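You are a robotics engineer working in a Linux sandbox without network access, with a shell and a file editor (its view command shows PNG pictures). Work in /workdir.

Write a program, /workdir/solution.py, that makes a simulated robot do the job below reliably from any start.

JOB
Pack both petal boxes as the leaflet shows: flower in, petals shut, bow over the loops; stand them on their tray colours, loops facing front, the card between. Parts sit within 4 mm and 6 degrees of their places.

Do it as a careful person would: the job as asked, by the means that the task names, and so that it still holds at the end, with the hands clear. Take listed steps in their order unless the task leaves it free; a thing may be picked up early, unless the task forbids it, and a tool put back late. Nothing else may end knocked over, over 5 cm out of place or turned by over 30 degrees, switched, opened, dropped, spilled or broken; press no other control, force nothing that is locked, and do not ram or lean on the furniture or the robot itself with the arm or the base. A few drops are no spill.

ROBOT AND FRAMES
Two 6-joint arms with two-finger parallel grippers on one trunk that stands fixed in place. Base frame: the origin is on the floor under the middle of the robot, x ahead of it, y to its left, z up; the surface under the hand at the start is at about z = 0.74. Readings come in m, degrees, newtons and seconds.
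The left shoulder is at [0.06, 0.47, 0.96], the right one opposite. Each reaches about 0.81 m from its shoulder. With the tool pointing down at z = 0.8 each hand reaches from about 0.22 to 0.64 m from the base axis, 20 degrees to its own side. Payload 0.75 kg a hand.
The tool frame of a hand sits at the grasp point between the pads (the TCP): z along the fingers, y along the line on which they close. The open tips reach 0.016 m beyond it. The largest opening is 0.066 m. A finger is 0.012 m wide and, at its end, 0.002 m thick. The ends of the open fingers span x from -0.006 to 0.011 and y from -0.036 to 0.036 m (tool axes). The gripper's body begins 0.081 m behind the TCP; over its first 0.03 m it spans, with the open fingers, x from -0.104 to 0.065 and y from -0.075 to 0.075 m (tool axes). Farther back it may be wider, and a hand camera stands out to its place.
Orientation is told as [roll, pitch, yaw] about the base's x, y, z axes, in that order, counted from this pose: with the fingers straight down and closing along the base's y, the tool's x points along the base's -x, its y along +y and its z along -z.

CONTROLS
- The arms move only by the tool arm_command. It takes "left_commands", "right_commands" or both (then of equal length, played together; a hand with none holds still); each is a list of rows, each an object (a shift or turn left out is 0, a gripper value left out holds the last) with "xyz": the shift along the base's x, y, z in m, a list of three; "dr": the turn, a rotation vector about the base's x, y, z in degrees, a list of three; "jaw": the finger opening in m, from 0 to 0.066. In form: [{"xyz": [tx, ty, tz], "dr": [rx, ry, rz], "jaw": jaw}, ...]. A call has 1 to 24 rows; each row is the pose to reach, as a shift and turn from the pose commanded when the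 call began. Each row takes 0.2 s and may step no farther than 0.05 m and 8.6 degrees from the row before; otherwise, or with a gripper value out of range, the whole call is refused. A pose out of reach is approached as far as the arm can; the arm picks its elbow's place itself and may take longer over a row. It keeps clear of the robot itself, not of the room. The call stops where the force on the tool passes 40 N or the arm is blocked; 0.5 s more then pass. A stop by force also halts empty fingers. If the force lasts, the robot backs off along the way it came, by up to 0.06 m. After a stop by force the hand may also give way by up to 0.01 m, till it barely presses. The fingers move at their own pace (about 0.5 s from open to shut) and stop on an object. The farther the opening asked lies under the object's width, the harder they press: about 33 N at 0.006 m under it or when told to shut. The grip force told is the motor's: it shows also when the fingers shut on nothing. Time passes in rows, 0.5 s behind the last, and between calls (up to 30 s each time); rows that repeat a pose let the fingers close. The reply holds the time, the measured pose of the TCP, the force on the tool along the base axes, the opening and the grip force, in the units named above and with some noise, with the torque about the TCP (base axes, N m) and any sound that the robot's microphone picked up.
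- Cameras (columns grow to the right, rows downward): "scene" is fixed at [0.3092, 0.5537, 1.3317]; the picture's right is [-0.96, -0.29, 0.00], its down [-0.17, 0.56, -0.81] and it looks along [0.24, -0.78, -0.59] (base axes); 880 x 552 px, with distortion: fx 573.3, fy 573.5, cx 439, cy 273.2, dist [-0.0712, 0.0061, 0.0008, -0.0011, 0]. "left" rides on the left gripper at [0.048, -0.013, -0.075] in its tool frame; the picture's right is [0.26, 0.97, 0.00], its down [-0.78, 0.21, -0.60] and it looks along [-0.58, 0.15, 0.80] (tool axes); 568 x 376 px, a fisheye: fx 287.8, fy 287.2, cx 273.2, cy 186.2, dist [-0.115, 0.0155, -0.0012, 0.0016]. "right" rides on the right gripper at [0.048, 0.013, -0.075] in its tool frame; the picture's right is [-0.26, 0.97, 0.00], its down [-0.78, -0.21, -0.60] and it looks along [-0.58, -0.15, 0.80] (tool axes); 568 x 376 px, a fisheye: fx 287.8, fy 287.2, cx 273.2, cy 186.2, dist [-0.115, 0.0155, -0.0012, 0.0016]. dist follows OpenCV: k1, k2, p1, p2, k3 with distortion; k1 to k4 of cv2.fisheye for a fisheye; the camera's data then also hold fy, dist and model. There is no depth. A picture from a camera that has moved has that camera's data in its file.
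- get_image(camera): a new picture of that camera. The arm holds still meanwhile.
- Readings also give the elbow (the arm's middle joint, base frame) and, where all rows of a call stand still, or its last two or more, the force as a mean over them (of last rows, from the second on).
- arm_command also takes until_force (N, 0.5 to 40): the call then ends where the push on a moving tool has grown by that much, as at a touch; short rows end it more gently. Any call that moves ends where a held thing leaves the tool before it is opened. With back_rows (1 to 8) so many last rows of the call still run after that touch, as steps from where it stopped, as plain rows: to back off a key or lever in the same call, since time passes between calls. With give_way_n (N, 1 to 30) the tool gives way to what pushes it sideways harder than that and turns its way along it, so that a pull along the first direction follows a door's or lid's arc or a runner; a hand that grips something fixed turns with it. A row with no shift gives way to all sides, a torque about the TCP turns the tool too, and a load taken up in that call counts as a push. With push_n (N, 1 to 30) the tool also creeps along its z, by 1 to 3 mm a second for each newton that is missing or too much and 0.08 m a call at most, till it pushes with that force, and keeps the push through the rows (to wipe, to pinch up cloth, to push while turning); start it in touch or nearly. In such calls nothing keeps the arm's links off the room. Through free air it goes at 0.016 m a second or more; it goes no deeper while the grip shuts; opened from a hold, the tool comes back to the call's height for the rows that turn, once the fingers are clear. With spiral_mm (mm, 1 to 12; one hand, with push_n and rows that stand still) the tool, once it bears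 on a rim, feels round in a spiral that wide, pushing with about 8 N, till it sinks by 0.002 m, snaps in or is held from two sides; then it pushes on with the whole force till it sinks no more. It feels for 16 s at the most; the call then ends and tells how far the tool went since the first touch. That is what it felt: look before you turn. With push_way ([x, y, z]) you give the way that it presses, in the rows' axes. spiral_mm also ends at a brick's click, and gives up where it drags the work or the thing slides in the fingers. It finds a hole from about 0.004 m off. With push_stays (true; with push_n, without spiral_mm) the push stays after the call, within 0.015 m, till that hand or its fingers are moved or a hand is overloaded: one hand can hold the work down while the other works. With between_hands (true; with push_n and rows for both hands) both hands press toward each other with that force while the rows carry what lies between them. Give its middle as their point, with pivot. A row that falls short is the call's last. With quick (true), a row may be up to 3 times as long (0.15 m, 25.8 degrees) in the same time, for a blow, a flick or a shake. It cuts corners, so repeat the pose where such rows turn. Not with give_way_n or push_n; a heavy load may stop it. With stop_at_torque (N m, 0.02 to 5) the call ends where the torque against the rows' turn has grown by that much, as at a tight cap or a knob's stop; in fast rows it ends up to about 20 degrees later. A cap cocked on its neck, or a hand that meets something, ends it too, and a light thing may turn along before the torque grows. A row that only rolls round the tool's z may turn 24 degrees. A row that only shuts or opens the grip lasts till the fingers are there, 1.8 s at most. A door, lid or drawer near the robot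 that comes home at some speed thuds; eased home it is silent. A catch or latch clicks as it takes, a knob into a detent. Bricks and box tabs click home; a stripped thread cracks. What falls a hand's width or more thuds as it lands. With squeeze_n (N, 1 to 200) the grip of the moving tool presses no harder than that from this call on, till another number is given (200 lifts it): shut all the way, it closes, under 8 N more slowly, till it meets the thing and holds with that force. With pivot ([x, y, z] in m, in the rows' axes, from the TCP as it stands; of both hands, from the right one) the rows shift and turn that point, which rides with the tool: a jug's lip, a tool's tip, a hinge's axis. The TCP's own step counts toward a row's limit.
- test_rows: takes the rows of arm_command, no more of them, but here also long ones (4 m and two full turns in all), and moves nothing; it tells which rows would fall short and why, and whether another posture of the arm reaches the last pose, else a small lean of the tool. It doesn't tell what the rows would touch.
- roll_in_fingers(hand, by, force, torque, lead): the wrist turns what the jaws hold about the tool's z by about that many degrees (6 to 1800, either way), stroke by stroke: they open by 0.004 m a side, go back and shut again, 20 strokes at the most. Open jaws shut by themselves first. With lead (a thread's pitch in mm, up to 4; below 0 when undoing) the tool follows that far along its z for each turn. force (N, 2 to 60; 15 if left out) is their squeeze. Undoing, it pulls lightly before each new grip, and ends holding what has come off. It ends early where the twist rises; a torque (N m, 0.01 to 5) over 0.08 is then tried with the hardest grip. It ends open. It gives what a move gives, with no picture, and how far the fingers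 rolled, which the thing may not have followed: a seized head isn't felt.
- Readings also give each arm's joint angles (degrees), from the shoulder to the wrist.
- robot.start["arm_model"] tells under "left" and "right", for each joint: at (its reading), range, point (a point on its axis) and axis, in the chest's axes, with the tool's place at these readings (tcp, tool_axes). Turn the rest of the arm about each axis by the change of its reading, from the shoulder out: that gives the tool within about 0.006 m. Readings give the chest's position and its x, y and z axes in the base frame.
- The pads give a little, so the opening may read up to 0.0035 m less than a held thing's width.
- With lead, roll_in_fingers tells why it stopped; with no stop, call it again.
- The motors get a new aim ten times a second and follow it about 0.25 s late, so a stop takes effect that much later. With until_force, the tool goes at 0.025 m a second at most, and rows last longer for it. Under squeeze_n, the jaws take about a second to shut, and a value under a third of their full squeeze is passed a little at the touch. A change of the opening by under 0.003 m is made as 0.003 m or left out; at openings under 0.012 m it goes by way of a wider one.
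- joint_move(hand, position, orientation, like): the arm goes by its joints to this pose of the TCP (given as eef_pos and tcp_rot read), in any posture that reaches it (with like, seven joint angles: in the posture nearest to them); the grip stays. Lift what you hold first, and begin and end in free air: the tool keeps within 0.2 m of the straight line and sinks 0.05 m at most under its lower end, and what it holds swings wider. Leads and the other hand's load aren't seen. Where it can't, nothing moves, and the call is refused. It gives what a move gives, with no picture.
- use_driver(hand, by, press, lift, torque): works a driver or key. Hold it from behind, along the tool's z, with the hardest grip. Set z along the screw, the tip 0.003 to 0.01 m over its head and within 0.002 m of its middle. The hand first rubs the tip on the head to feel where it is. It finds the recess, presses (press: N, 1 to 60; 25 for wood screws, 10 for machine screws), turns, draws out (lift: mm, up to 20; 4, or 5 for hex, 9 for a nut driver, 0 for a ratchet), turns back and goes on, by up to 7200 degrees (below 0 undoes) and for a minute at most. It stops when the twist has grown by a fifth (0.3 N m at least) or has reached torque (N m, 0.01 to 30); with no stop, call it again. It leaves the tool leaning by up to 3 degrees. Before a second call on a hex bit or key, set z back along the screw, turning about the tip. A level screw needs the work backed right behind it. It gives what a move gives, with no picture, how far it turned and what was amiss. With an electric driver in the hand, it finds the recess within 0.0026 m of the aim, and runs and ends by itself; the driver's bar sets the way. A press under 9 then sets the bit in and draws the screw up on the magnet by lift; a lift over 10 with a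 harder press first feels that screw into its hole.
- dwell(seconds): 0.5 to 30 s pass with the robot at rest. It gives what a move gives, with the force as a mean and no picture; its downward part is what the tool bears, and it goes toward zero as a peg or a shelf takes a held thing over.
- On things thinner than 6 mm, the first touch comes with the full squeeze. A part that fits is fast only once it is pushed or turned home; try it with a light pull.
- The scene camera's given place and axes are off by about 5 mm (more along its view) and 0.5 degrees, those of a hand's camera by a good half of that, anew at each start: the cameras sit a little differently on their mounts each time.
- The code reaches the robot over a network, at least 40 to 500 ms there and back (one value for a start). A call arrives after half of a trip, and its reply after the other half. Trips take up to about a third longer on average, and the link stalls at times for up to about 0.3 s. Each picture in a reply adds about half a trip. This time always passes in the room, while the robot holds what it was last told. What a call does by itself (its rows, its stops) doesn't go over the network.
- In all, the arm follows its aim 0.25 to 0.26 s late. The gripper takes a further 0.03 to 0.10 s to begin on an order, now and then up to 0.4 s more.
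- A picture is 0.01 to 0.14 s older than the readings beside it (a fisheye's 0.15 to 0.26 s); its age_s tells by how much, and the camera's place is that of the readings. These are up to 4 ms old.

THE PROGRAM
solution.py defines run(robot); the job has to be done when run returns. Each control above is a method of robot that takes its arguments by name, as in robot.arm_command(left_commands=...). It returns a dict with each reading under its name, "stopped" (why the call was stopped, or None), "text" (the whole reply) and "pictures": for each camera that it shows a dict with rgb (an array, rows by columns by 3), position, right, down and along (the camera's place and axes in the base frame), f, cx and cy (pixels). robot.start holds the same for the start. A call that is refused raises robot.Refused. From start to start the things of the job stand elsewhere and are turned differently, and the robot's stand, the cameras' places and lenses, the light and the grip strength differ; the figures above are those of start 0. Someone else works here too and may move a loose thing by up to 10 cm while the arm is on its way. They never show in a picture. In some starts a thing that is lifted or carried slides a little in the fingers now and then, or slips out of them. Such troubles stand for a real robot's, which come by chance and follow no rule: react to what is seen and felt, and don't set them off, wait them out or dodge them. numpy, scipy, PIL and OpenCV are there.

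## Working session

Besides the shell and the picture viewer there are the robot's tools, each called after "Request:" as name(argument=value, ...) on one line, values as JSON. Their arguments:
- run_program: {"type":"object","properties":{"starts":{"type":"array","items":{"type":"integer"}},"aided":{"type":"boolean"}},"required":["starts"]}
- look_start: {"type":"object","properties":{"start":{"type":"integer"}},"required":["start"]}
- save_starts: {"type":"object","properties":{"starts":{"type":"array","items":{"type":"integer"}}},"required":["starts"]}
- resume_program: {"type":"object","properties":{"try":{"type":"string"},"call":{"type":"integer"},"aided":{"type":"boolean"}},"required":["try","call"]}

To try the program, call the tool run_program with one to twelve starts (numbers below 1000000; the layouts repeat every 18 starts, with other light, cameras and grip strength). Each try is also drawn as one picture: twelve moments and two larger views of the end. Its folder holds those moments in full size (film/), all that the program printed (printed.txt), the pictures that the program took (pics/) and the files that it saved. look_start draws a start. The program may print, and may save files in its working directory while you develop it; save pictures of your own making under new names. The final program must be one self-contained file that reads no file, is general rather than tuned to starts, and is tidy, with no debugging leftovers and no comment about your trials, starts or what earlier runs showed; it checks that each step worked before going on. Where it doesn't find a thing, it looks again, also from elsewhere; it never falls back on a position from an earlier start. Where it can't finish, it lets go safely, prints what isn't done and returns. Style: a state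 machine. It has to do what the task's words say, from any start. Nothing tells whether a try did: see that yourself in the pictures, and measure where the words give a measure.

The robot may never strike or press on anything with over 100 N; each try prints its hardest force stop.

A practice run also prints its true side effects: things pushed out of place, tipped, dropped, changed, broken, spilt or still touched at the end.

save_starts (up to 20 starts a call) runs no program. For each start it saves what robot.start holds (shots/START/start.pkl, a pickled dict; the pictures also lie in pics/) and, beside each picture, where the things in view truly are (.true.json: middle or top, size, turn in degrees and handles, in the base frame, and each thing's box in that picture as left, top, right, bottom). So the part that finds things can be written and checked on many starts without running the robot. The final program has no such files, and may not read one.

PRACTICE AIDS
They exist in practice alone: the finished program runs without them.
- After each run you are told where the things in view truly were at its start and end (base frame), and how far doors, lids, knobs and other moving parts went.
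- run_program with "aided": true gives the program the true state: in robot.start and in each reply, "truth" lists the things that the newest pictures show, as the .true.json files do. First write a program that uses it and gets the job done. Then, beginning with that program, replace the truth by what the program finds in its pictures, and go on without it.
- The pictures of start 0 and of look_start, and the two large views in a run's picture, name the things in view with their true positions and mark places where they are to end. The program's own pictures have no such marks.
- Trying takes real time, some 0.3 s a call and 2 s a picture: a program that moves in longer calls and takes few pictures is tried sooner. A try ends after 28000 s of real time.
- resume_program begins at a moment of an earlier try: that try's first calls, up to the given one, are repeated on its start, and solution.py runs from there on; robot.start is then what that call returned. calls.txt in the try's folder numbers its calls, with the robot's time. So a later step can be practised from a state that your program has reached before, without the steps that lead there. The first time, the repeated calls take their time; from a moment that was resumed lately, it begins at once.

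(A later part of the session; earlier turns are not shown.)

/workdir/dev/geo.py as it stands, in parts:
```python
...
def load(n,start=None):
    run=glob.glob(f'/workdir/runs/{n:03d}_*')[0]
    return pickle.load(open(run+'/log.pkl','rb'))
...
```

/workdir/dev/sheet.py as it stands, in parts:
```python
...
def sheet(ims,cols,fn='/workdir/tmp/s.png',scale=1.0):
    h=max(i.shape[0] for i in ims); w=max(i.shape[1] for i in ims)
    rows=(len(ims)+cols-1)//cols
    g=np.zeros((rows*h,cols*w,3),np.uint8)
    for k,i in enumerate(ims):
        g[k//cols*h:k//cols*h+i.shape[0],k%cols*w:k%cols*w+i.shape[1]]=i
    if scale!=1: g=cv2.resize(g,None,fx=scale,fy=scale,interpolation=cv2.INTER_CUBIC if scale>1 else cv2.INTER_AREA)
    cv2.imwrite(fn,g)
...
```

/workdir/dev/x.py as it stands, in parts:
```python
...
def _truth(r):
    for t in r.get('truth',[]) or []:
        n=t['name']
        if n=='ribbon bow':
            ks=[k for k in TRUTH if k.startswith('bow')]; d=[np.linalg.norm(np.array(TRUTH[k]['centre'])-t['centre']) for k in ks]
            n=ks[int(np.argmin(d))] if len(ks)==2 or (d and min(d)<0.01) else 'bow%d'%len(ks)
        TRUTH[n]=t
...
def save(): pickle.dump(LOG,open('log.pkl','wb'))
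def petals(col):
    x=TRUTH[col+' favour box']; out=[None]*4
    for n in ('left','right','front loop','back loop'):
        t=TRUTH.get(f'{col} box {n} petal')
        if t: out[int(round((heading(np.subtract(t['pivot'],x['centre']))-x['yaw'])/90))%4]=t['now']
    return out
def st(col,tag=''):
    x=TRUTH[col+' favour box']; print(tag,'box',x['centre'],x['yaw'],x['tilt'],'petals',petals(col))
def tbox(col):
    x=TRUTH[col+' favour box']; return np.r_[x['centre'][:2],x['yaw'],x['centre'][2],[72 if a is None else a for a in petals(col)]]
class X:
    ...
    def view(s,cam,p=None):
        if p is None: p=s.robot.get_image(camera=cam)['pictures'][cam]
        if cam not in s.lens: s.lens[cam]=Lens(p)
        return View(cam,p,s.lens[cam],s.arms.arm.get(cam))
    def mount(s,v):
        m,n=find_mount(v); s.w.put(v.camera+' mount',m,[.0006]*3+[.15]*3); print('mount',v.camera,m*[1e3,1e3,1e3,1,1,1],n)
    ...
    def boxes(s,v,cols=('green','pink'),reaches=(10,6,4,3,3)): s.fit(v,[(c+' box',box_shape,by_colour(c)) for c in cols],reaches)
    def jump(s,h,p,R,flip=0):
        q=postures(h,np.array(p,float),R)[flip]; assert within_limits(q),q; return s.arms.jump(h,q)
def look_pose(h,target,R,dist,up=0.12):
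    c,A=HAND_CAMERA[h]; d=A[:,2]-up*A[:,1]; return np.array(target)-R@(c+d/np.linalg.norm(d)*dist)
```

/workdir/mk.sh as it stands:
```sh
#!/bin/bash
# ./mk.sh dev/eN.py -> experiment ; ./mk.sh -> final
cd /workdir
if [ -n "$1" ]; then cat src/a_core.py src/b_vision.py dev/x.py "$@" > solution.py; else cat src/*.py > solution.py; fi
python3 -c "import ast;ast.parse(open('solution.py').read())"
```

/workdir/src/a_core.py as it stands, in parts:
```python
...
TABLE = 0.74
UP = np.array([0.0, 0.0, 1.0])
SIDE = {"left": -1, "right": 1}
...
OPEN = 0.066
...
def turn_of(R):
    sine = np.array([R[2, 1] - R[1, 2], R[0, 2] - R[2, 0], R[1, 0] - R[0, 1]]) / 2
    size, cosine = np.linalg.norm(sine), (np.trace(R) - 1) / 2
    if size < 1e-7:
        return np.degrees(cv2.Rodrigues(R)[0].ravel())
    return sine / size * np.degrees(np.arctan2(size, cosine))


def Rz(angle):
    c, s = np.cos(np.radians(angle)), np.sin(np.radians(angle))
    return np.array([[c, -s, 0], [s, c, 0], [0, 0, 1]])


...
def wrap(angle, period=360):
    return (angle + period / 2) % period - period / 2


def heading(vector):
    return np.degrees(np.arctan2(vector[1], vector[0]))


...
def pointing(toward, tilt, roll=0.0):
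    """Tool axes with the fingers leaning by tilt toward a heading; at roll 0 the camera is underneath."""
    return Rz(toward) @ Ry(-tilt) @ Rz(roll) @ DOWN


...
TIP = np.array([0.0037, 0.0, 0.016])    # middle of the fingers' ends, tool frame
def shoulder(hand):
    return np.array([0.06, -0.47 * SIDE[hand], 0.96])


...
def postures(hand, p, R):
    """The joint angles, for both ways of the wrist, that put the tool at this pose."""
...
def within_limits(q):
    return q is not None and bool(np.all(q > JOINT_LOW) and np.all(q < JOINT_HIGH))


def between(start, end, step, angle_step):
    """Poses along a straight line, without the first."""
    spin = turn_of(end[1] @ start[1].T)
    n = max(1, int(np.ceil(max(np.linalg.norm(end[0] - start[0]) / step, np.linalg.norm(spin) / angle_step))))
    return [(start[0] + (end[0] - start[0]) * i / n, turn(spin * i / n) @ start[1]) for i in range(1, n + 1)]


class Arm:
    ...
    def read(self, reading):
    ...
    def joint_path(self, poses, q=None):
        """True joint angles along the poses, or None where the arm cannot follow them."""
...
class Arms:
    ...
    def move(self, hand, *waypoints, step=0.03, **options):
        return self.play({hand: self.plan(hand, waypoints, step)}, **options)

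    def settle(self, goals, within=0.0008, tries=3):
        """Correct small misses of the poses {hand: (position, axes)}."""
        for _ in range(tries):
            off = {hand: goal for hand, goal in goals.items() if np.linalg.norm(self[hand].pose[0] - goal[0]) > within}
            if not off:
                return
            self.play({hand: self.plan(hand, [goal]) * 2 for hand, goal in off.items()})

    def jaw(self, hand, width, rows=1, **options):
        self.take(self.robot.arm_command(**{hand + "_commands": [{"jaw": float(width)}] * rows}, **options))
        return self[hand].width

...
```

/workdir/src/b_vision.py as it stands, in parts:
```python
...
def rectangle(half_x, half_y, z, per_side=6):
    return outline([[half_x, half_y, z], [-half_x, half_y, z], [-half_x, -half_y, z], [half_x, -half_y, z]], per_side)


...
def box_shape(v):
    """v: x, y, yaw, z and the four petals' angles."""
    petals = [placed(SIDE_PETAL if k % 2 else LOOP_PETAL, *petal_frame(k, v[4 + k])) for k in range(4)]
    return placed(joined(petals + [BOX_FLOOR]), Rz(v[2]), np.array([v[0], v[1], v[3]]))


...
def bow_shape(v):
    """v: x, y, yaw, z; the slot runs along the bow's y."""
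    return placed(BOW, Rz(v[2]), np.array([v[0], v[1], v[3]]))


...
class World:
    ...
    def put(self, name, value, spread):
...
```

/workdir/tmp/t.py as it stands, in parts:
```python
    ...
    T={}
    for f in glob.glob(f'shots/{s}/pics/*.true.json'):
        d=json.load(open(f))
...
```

```bash
cd /workdir; cat > tmp/lay.py <<'EOF'
import json,glob,pickle
exec(open('src/a_core.py').read()+open('src/b_vision.py').read())
import sys; sys.path[:0]=['dev']; from sheet import sheet
LAY={}
ims=[]
for s in range(18):
    T={}; bows=[]
    for f in glob.glob(f'shots/{s}/pics/*.true.json'):
        d=json.load(open(f))
        for t in (d if isinstance(d,list) else d.get('things',d)):
            if t['name']=='ribbon bow':
                if all(np.linalg.norm(np.subtract(b['centre'],t['centre']))>.01 for b in bows): bows.append(t)
            else: T[t['name']]=t
    for i,b in enumerate(bows): T['bow%d'%i]=b
    LAY[s]=T
    im=np.full((230,380,3),235,np.uint8); f=lambda P:np.int32(np.stack([190-P[...,1]*360,270-P[...,0]*360],-1)*8)
    def dr(q,c):
        for x in f(q): cv2.fillConvexPoly(im,x,c,16,3)
    cv2.line(im,(0,int(270-.2*360)),(380,int(270-.2*360)),(0,0,0),1); cv2.circle(im,(190,int(270-.36*360)),2,(0,0,255),-1)
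    for n,t in T.items():
        c=np.array(t['centre'])
        if 'favour box' in n: dr(box_shape(np.r_[c[:2],t['yaw'],c[2],[72]*4])[0],(140,200,140) if 'green' in n else (200,160,240))
        elif 'bow' in n: dr(bow_shape(np.r_[c[:2],t['yaw'],c[2]])[0],(0,120,0))
        elif 'wax' in n: cv2.circle(im,tuple(f(c)//8),7,(0,200,220) if 'rose' in n else (160,0,100),-1)
        elif 'tray' in n:
            dr((rectangle(.1325,.041,0,1)[None,:4])@Rz(t['yaw']).T+c,(120,170,210))
            for k,col in((-1,(0,120,0)),(1,(120,0,200))): dr((rectangle(.03,.03,0,1)[None,:4]+[k*.09,0,0])@Rz(t['yaw']).T+c,col)
        elif 'card' in n: dr((rectangle(.05,.022,0,1)[None,:4])@Rz(t['yaw']).T+c,(120,170,210)); dr((rectangle(.035,.002,0,1)[None,:4])@Rz(t['yaw']).T+c,(0,0,0))
    cv2.putText(im,str(s),(4,18),0,.6,(0,0,0),2); cv2.rectangle(im,(0,0),(379,229),(0,0,0),1); ims.append(im)
sheet(ims,4); pickle.dump(LAY,open('tmp/lay.pkl','wb'))
EOF
python3 tmp/lay.py
```

```text
(no output)
```

View /workdir/tmp/s.png

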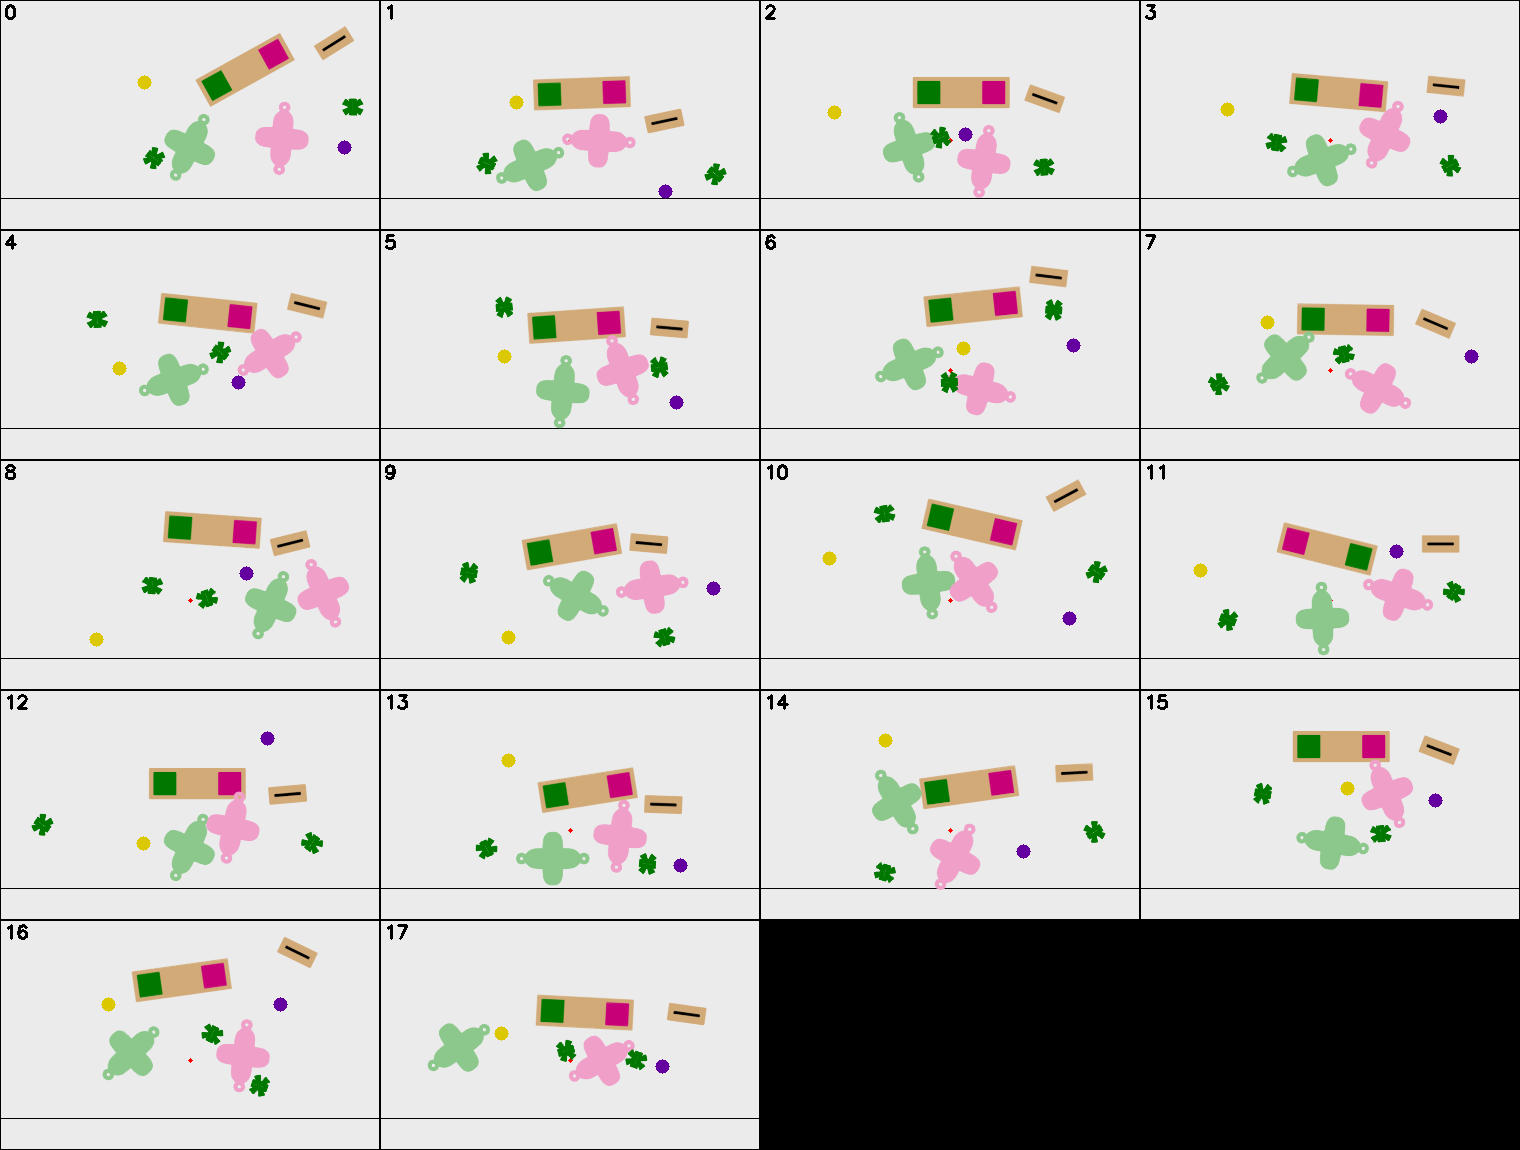

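```bash
cd /workdir; cat >> dev/x.py <<'EOF'
def at_tip(tip,R,side=0.): return np.asarray(tip,float)-R@(TIP+[0,side,0]),R
def bframe(v): return np.array([v[0],v[1],v[3]]),Rz(v[2])
def ppoint(u,H,th):
    a=np.radians(th); return np.array([28-u*np.cos(a)+H*np.sin(a),0,.7+u*np.sin(a)+H*np.cos(a)])/1000
def err(x,h,goal):
    p,R=x.arms[h].pose; return (p-goal[0])*1000,turn_of(R@goal[1].T)
def go(x,h,p,R,jaw=None,step=0.04,settle=False,**kw):
    p=np.array(p,float); r=x.arms.move(h,(p,R,jaw),step=step,**kw)
    if settle: x.arms.settle({h:(p,R)})
    return r
def transit(x,h,p,R,flip=None):
    a=x.arms[h]; p=np.array(p,float)
    if flip is None and a.joint_path(between(a.pose,(p,R),.03,6)) is not None: return go(x,h,p,R)
    qs=[q for q in postures(h,p,R) if within_limits(q)]
    q=min(qs,key=lambda q:np.abs(q-a.q).sum()) if flip is None else postures(h,p,R)[flip]
    return x.arms.jump(h,q)
def calib(x,col,others=True):
    for h in SIDE: x.mount(x.view(h,x.robot.start['pictures'][h]))
    x.jump('left',[.3,.27,1.0],pointing(-30,0)); x.jump('right',[.3,-.27,1.0],pointing(30,0))
    for h in SIDE: x.robot.get_image(camera=h)
    for c in('green','pink'): x.w.put(c+' box',tbox(c),[.002,.002,1,1e-4,.3,.3,.3,.3])
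    g=np.r_[x.w[col+' box'][:2],.76]
    for h,s in SIDE.items():
        base=heading(g-shoulder(h))
        for k,R in enumerate((pointing(base,0),pointing(base+s*45,35,s*90),pointing(base-s*30,10,-s*50))):
            transit(x,h,look_pose(h,g,R,.21),R); x.boxes(x.view(h),reaches=(30,25,20,14,10,6,4,3,3) if k==0 else (14,10,6,4,3,3))
        transit(x,h,[.3,-.3*s,1.0],pointing(30*s,0))
    print('off',x.w['left'],x.w['right'],(x.w[col+' box']-tbox(col))[:3]*[1e3,1e3,1])
def dump(x,fn): pickle.dump((x.w.at,x.w.x,x.w.P,{h:(a.command,a.learnt) for h,a in x.arms.arm.items()},dict(TRUTH),x.robot.n),open(fn,'wb')); print('DUMP',fn,x.robot.n)
def undump(x,fn):
    x.w.at,x.w.x,x.w.P,A,T,n=pickle.load(open(fn,'rb'))
    for k,t in T.items(): TRUTH.setdefault(k,t)
    for k in('bow0','bow1'):
        if k in T: TRUTH[k]=T[k]
    for h in A: x.arms[h].command,x.arms[h].learnt=A[h]; x.arms[h].offset=x.w[h]
    x.robot.n=n
def run(robot):
    x=X(robot)
    try: main(x)
    finally: save()
EOF
cat > dev/e15.py <<'EOF'
def main(x):
    A=x.arms; col='green'; calib(x,col); h='left'; dump(x,'d0.pkl')
    v=x.w['green box']; o,Z=bframe(v); target=np.array([.33,.05,TABLE])
    k=max((1,3),key=lambda k:-(Z@Rz(90*k))[0,0]); out=v[2]+90*k          # the petal nearer the robot
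    spin=wrap(180-out)
    R=max((pointing(out+180,15,r) for r in(90,-90)),key=lambda R:-abs(postures(h,*at_tip(o+Rz(out)@ppoint(8.5,44,72),R))[0][5]))
    tip=o+Rz(out)@ppoint(8.5,44,72)
    transit(x,h,*at_tip(tip-R[:,2]*.09,R)); x.boxes(x.view(h),('green',))
    o,Z=bframe(x.w['green box']); tip=o+Rz(out)@ppoint(9.5,44,72)
    go(x,h,*at_tip(tip-R[:,2]*.025,R),jaw=.02); print('err',err(x,h,at_tip(tip-R[:,2]*.025,R)))
    go(x,h,*at_tip(tip,R),step=.008); print('err',err(x,h,at_tip(tip,R))); st(col,'down')
    A.jaw(h,0,squeeze_n=10); st(col,'pinched %.4f'%A[h].width); x.view(h); x.view('scene')
    go(x,h,*at_tip(tip+UP*.04,R),step=.01); st(col,'lifted'); x.view(h); x.view('scene')
    R2=Rz(spin)@R; tip2=target+Rz(spin)@(tip-o)
    go(x,h,*at_tip(tip2+UP*.04,R2),step=.02); st(col,'carried')
    go(x,h,*at_tip(tip2,R2),step=.01); st(col,'set')
    A.jaw(h,.02); st(col,'open'); go(x,h,*at_tip(tip2-R2[:,2]*.09,R2),jaw=None); st(col,'away')
    x.w.put('green box',np.r_[target[:2],v[2]+spin,TABLE,[72]*4],[.005,.005,4,1e-4,5,5,5,5]); A.jaw(h,OPEN); x.boxes(x.view(h),('green',),(20,14,10,6,4,3,3)); print(x.w['green box'],tbox(col))
    # rose
    c=np.array(TRUTH['yellow wax rose']['centre']); R=pointing(-40,0); c[2]=TABLE+.007
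    transit(x,h,*at_tip(c+UP*.1,R)); go(x,h,*at_tip(c,R),step=.015); A.jaw(h,0,squeeze_n=6); print('rose',A[h].width)
    o,Z=bframe(x.w['green box']); go(x,h,*at_tip(c+UP*.1,R)); go(x,h,*at_tip(o+UP*.1,R)); go(x,h,*at_tip(o+UP*.009,R),step=.015); A.jaw(h,.046)
    go(x,h,*at_tip(o+UP*.12,R)); A.jaw(h,OPEN); st(col,'rose in'); print(TRUTH['yellow wax rose']['centre']); x.view(h); dump(x,'d1.pkl')
EOF
./mk.sh dev/e15.py
```

```text
(no output)
```

Request:
run_program(starts=[9], aided=true)

```text
start 9: the program ran to its end; ended at 76 s after 44 calls; force stops 0; side effects: none; picture: runs/015_start9/film.png
truly, at the start (base frame, m): wooden favour tray middle [0.51, -0.004, 0.749], turned -80.0 degrees; green favour box middle [0.374, -0.015, 0.74], turned 61.0 degrees; yellow wax rose middle [0.258, 0.172, 0.755], turned -19.0 degrees; ribbon bow middle [0.438, 0.282, 0.746], turned 169.0 degrees; pink favour box middle [0.398, -0.227, 0.74], turned 99.0 degrees; purple wax peony middle [0.394, -0.398, 0.75], turned -135.0 degrees; ribbon bow middle [0.259, -0.261, 0.746], turned 107.0 degrees; greeting card middle [0.519, -0.218, 0.773], turned -95.0 degrees; pink box front loop petal middle [0.407, -0.283, 0.757], turned to 72.1 degrees (shut 0.0, open 70.0); pink box left petal middle [0.348, -0.235, 0.752], turned to 72.2 degrees (shut 0.0, open 70.0); pink box right petal middle [0.448, -0.219, 0.752], turned to 72.2 degrees (shut 0.0, open 70.0); pink box back loop petal middle [0.389, -0.171, 0.757], turned to 72.1 degrees (shut 0.0, open 70.0); card holder middle [0.519, -0.218, 0.75], turned -95.0 degrees; green box left petal middle [0.33, 0.009, 0.752], turned to 72.2 degrees (shut 0.0, open 70.0); green box back loop petal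 middle [0.401, 0.035, 0.757], turned to 72.1 degrees (shut 0.0, open 70.0); green box front loop petal middle [0.346, -0.065, 0.757], turned to 72.1 degrees (shut 0.0, open 70.0)
truly, at the end (base frame, m): wooden favour tray middle [0.51, -0.004, 0.749], turned -80.0 degrees; green favour box middle [0.328, 0.049, 0.74], turned 90.0 degrees; yellow wax rose middle [0.331, 0.048, 0.756], turned -19.0 degrees; ribbon bow middle [0.438, 0.282, 0.746], turned 169.0 degrees; pink favour box middle [0.398, -0.227, 0.74], turned 99.0 degrees; purple wax peony middle [0.394, -0.398, 0.75], turned -135.0 degrees; ribbon bow middle [0.259, -0.261, 0.746], turned 107.0 degrees; greeting card middle [0.519, -0.218, 0.773], turned -95.0 degrees; green box front loop petal middle [0.327, -0.008, 0.758], turned to 71.7 degrees (shut 0.0, open 70.0); green box right petal middle [0.378, 0.049, 0.752], turned to 72.7 degrees (shut 0.0, open 70.0); green box left petal middle [0.279, 0.049, 0.754], turned to 66.7 degrees (shut 0.0, open 70.0); green box back loop petal middle [0.328, 0.106, 0.757], turned to 71.7 degrees (shut 0.0, open 70.0); pink box back loop petal middle [0.389, -0.171, 0.757], turned to 72.1 degrees (shut 0.0, open 70.0); pink box left petal middle [0.348, -0.235, 0.752], turned to 72.2 degrees (shut 0.0, open 70.0); pink box front loop petal middle [0.407, -0.283, 0.757], turned to 72.1 degrees (shut 0.0, open 70.0); pink box right petal middle [0.448, -0.219, 0.752], turned to 72.2 degrees (shut 0.0, open 70.0)
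truly, parts that move: pink box front loop petal turns from 0 (shut) to 70 (open) degrees: 72.1 at the start, 72.1 to 72.1 on the way, 72.1 at the end; pink box left petal turns from 0 (shut) to 70 (open) degrees: 72.2 at the start, 72.2 to 72.2 on the way, 72.2 at the end; pink box right petal turns from 0 (shut) to 70 (open) degrees: 72.2 at the start, 72.2 to 72.2 on the way, 72.2 at the end; pink box back loop petal turns from 0 (shut) to 70 (open) degrees: 72.1 at the start, 72.1 to 72.1 on the way, 72.1 at the end; green box left petal turns from 0 (shut) to 70 (open) degrees: 72.2 at the start, 66.5 to 84 on the way, 66.7 at the end; green box back loop petal turns from 0 (shut) to 70 (open) degrees: 72.1 at the start, 71.7 to 72.1 on the way, 71.7 at the end; green box front loop petal turns from 0 (shut) to 70 (open) degrees: 72.1 at the start, 71.7 to 72.1 on the way, 71.7 at the end; green box right petal turns from 0 (shut) to 70 (open) degrees: 72.2 at the start, 72.2 to 72.7 on the way, 72.7 at the end
mount left [-0.36  2.49  3.49 -0.09 -0.05  0.01] 67
mount right [-1.02  1.84  1.72 -0.11 -0.06  0.04] 70
  fit left {'green box': (208, 214), 'pink box': (134, 143)} 8
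  fit left {'green box': (174, 185), 'pink box': (118, 141)} 1
  fit left {'green box': (208, 219), 'pink box': (113, 115)} 4
  fit right {'green box': (202, 208), 'pink box': (103, 103)} 4
  fit right {'green box': (213, 224), 'pink box': (18, 19)} 7
  fit right {'green box': (129, 129), 'pink box': (48, 52)} 4
off [ 0.9   0.49 -0.48 -3.75  0.59  1.29] [ 0.05 -0.39  0.57  1.88 -2.57 -1.65] [1.23 3.65 0.42]
DUMP d0.pkl 18
  fit left {'green box': (199, 199)} 0
err (array([1.02, 0.93, 0.59]), array([-0.1 ,  0.13, -0.09]))
err (array([-0.08, -0.6 ,  0.11]), array([0.05, 0.1 , 0.  ]))
down box [0.374, -0.015, 0.74] 61.0 0 petals [72.1, 72.2, 72.1, 72.2]
pinched 0.0014 box [0.376, -0.016, 0.74] 61.0 0 petals [71.9, 69.5, 71.9, 72.5]
lifted box [0.371, -0.011, 0.766] 61.0 20 petals [71.8, 84.0, 71.8, 72.6]
carried box [0.325, 0.049, 0.766] 90.0 20 petals [71.8, 84.0, 71.7, 72.6]
set box [0.328, 0.049, 0.74] 90.0 0 petals [71.7, 66.5, 71.7, 72.7]
open box [0.328, 0.049, 0.74] 90.0 0 petals [71.7, 66.7, 71.7, 72.7]
away box [0.328, 0.049, 0.74] 90.0 0 petals [71.7, 66.7, 71.7, 72.7]
  fit left {'green box': (204, 206)} 1
[ 0.33  0.05 89.98  0.74 71.81 67.12 72.09 72.92] [ 0.33  0.05 90.    0.74 71.7  66.7  71.7  72.7 ]
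rose 0.0362
rose in box [0.328, 0.049, 0.74] 90.0 0 petals [71.7, 66.7, 71.7, 72.7]
[0.331, 0.048, 0.756]
DUMP d1.pkl 44
```

```bash
cd /workdir; ls; wc -l src/*.py dev/*.py
```

```text
dev
mk.sh
pics
runs
shots
solution.py
src
start0
tmp
  278 src/a_core.py
  349 src/b_vision.py
   31 dev/e1.py
   23 dev/e15.py
   20 dev/e2.py
   28 dev/e3.py
   22 dev/e4.py
   24 dev/e5.py
   27 dev/e6.py
   28 dev/e7.py
   37 dev/e8.py
   20 dev/e9.py
   71 dev/fitbox.py
   43 dev/geo.py
   18 dev/kin.py
  117 dev/lib.py
   24 dev/sheet.py
   80 dev/vis.py
   95 dev/x.py
 1335 total
```

```bash
cd /workdir; cat src/a_core.py
```

```text
import cv2
import numpy as np
from scipy.interpolate import CubicSpline, PchipInterpolator

# Lengths are in m and angles in degrees unless a name or a comment says otherwise.
TABLE = 0.74
UP = np.array([0.0, 0.0, 1.0])
SIDE = {"left": -1, "right": 1}
OTHER = {"left": "right", "right": "left"}
OPEN = 0.066


class Trouble(Exception):
    """A step did not come out as it should."""


# ---------------------------------------------------------------- geometry

def turn(vector):
    return cv2.Rodrigues(np.radians(np.asarray(vector, float)))[0]


def turn_of(R):
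    sine = np.array([R[2, 1] - R[1, 2], R[0, 2] - R[2, 0], R[1, 0] - R[0, 1]]) / 2
    size, cosine = np.linalg.norm(sine), (np.trace(R) - 1) / 2
    if size < 1e-7:
        return np.degrees(cv2.Rodrigues(R)[0].ravel())
    return sine / size * np.degrees(np.arctan2(size, cosine))


def Rz(angle):
    c, s = np.cos(np.radians(angle)), np.sin(np.radians(angle))
    return np.array([[c, -s, 0], [s, c, 0], [0, 0, 1]])


def Ry(angle):
    c, s = np.cos(np.radians(angle)), np.sin(np.radians(angle))
    return np.array([[c, 0, s], [0, 1, 0], [-s, 0, c]])


def wrap(angle, period=360):
    return (angle + period / 2) % period - period / 2


def heading(vector):
    return np.degrees(np.arctan2(vector[1], vector[0]))


def squared(M):
    u, _, v = np.linalg.svd(M)
    return u @ v


DOWN = np.diag([-1.0, 1.0, -1.0])


def from_rpy(rpy):
    return Rz(rpy[2]) @ Ry(rpy[1]) @ turn([rpy[0], 0, 0]) @ DOWN


def to_rpy(R):
    M = R @ DOWN
    return np.degrees([np.arctan2(M[2, 1], M[2, 2]), -np.arcsin(np.clip(M[2, 0], -1, 1)),
                       np.arctan2(M[1, 0], M[0, 0])])


def pointing(toward, tilt, roll=0.0):
    """Tool axes with the fingers leaning by tilt toward a heading; at roll 0 the camera is underneath."""
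    return Rz(toward) @ Ry(-tilt) @ Rz(roll) @ DOWN


# ---------------------------------------------------------------- the arms

UPPER_ARM, ELBOW_BEND, FOREARM, HAND = 0.3059, 11.31, 0.3, 0.2
JOINT_LOW = np.array([-170, -100, 22, -170, -102, -172])
JOINT_HIGH = np.array([170, 67, 172, 170, 122, 172])
TIP = np.array([0.0037, 0.0, 0.016])    # middle of the fingers' ends, tool frame


def shoulder(hand):
    return np.array([0.06, -0.47 * SIDE[hand], 0.96])


def links(hand, q):
    """Elbow, wrist and the tool's axes."""
    s = SIDE[hand]
    base = Rz(s * q[0])
    fore = base @ Ry(q[1] + q[2])
    elbow = shoulder(hand) + UPPER_ARM * (base @ Ry(q[1] + ELBOW_BEND))[:, 2]
    return elbow, elbow + FOREARM * fore[:, 2], fore @ Rz(s * q[3]) @ Ry(q[4]) @ Rz(s * q[5])


def forward(hand, q):
    _, wrist, R = links(hand, q)
    return wrist + HAND * R[:, 2], R


def postures(hand, p, R):
    """The joint angles, for both ways of the wrist, that put the tool at this pose."""
    s = SIDE[hand]
    w = p - HAND * R[:, 2] - shoulder(hand)
    d = np.linalg.norm(w)
    if not 0.05 < d < UPPER_ARM + FOREARM:
        return []
    bend = np.degrees(np.arccos((d * d - UPPER_ARM ** 2 - FOREARM ** 2) / (2 * UPPER_ARM * FOREARM)))
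    lean = np.degrees(np.arccos(w[2] / d) - np.arccos((d * d + UPPER_ARM ** 2 - FOREARM ** 2) / (2 * UPPER_ARM * d)))
    M = (Rz(heading(w)) @ Ry(lean + bend)).T @ R
    a, b, c = heading(M[:, 2]), np.degrees(np.arccos(np.clip(M[2, 2], -1, 1))), heading([-M[2, 0], M[2, 1]])
    arm = [s * heading(w), lean - ELBOW_BEND, bend + ELBOW_BEND]
    return [np.array(arm + [s * a, b, s * c]), np.array(arm + [wrap(s * a + 180), -b, wrap(s * c + 180)])]


def nearest_posture(hand, p, R, near):
    found = [near + wrap(q - near) for q in postures(hand, p, R)]
    return min(found, key=lambda q: np.abs(q - near).sum()) if found else None


def within_limits(q):
    return q is not None and bool(np.all(q > JOINT_LOW) and np.all(q < JOINT_HIGH))


def between(start, end, step, angle_step):
    """Poses along a straight line, without the first."""
    spin = turn_of(end[1] @ start[1].T)
    n = max(1, int(np.ceil(max(np.linalg.norm(end[0] - start[0]) / step, np.linalg.norm(spin) / angle_step))))
    return [(start[0] + (end[0] - start[0]) * i / n, turn(spin * i / n) @ start[1]) for i in range(1, n + 1)]


class Arm:
    """One arm, with a model of its joints' sag and friction that learns from every free move."""

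    def __init__(self, hand, reading):
        self.hand = hand
        self.offset = np.zeros(6)          # true joint angles less the readings
        self.learnt = np.zeros((2, 6))     # extra lag of each joint, going down and going up
        self.read(reading)
        self.command = self.read_pose

    def read(self, reading):
        hand = self.hand
        self.read_pose = np.array(reading[hand + "_eef_pos"]), from_rpy(reading[hand + "_tcp_rot"])
        told = np.delete(reading[hand + "_joint angles"], 2)
        q = nearest_posture(hand, *self.read_pose, told)
        self.q = q if q is not None and np.abs(q - told).max() < 0.5 else told
        self.width = reading[hand + "_gripper_width"]
        self.force = np.array(reading[hand + "_wrist_force"])

    @property
    def pose(self):
        return forward(self.hand, self.q + self.offset)

    def lag(self, q, way):
        """How far each joint stays from its command while it moves in this way (-1 to 1)."""
        s = SIDE[self.hand]
        elbow, wrist, R = links(self.hand, q)
        out, fore = Rz(s * q[0])[:, 0], (wrist - elbow) / FOREARM
        at_elbow = out @ (0.39 * fore + 0.09 * R[:, 2])
        at_shoulder = at_elbow + 2 * out @ (elbow - shoulder(self.hand))
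        weight = np.cross(R[:, 2], -UP)
        pitch_axis = R @ Rz(-s * q[5])[:, 1]
        sag = np.array([0, 1.48 * at_shoulder, 1.27 * at_elbow, 0.65 * s * fore @ weight, 0.3 * pitch_axis @ weight, 0])
        friction = np.array([0.16, 0.17 + 0.87 * abs(at_shoulder), 0.48, 0.17, 0.2, 0.18])
        return sag - friction * way + self.learnt[0] * (1 - way) / 2 + self.learnt[1] * (1 + way) / 2

    def joint_path(self, poses, q=None):
        """True joint angles along the poses, or None where the arm cannot follow them."""
        q = self.q + self.offset if q is None else q
        path = []
        for p, R in poses:
            nxt = nearest_posture(self.hand, p, R, q)
            if not within_limits(nxt) or np.abs(nxt - q).max() > 35:
                return None
            path.append(nxt)
            q = nxt
        return path

    def commands(self, path):
        """The poses to command so that the joints run along the path, and the way in which each ends."""
        last, way, out = self.q, np.zeros(6), []
        for true in path:
            q = true - self.offset
            if np.abs(q - last).max() > 1e-6:
                way = np.tanh((q - last) / 0.04)
            out.append(forward(self.hand, q - self.lag(q, way)))
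            last = q
        return out, way

    def learn(self, goal, way):
        miss = self.q + self.offset - goal
        if np.abs(miss).max() < 2.5:
            for side, moved in enumerate((way < -0.7, way > 0.7)):
                self.learnt[side] += 0.35 * np.clip(miss, -0.6, 0.6) * moved


class Arms:
    """Moves both arms by true poses."""

    def __init__(self, robot):
        self.robot = robot
        self.arm = {hand: Arm(hand, robot.start) for hand in SIDE}

    def __getitem__(self, hand):
        return self.arm[hand]

    def take(self, reply):
        for arm in self.arm.values():
            arm.read(reply)
        return reply

    def play(self, plans, free=True, **options):
        """Run rows of (true joint angles, jaw) for each hand; gives the reason for a stop, or None."""
        rows, ways = {}, {}
        for hand, plan in plans.items():
            poses, ways[hand] = self[hand].commands([q for q, _ in plan])
            rows[hand], last = [], self[hand].command
            for pose, (_, jaw) in zip(poses, plan):
                rows[hand] += [(*piece, jaw) for piece in between(last, pose, 0.048, 8.3)]
                last = pose
        count = max(len(r) for r in rows.values())
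        for first in range(0, count, 24):
            call, ends = {}, {}
            for hand, poses in rows.items():
                piece = (poses + poses[-1:] * count)[first:min(first + 24, count)]
                p0, R0 = self[hand].command
                call[hand + "_commands"] = [
                    {"xyz": (p - p0).tolist(), "dr": turn_of(R @ R0.T).tolist(), **({} if jaw is None else {"jaw": float(jaw)})}
                    for p, R, jaw in piece]
                ends[hand] = piece[-1][:2]
            reply = self.take(self.robot.arm_command(**call, **options))
            stop = reply["stopped"] or next((key for key in reply if "out of reach" in key), None)
            for hand in rows:
                self[hand].command = self[hand].read_pose if stop else ends[hand]
            if stop:
                return stop
        if free:
            for hand, plan in plans.items():
                self[hand].learn(plan[-1][0], ways[hand])
        return None

    def plan(self, hand, waypoints, step=0.03, angle_step=6.0):
        """Rows along straight lines through waypoints (position, axes) or (position, axes, jaw)."""
        poses, jaws, last = [], [], self[hand].pose
        for point in waypoints:
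            line = between(last, point[:2], step, angle_step)
            poses += line
            jaws += [point[2] if len(point) > 2 else None] * len(line)
            last = point[:2]
        path = self[hand].joint_path(poses)
        if path is None:
            raise Trouble(f"the {hand} arm cannot follow a path")
        return list(zip(path, jaws))

    def move(self, hand, *waypoints, step=0.03, **options):
        return self.play({hand: self.plan(hand, waypoints, step)}, **options)

    def settle(self, goals, within=0.0008, tries=3):
        """Correct small misses of the poses {hand: (position, axes)}."""
        for _ in range(tries):
            off = {hand: goal for hand, goal in goals.items() if np.linalg.norm(self[hand].pose[0] - goal[0]) > within}
            if not off:
                return
            self.play({hand: self.plan(hand, [goal]) * 2 for hand, goal in off.items()})

    def jaw(self, hand, width, rows=1, **options):
        self.take(self.robot.arm_command(**{hand + "_commands": [{"jaw": float(width)}] * rows}, **options))
        return self[hand].width

    def jump(self, hand, q):
        """Go by the joints to these true angles."""
        arm = self[hand]
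        told = q - arm.offset
        p, R = forward(hand, told)
        reply = self.take(self.robot.joint_move(hand=hand, position=p.tolist(), orientation=to_rpy(R).tolist(),
                                                like=np.insert(told, 2, 0.0).tolist()))
        arm.command = arm.read_pose if reply["stopped"] else (p, R)
        return reply["stopped"]
```

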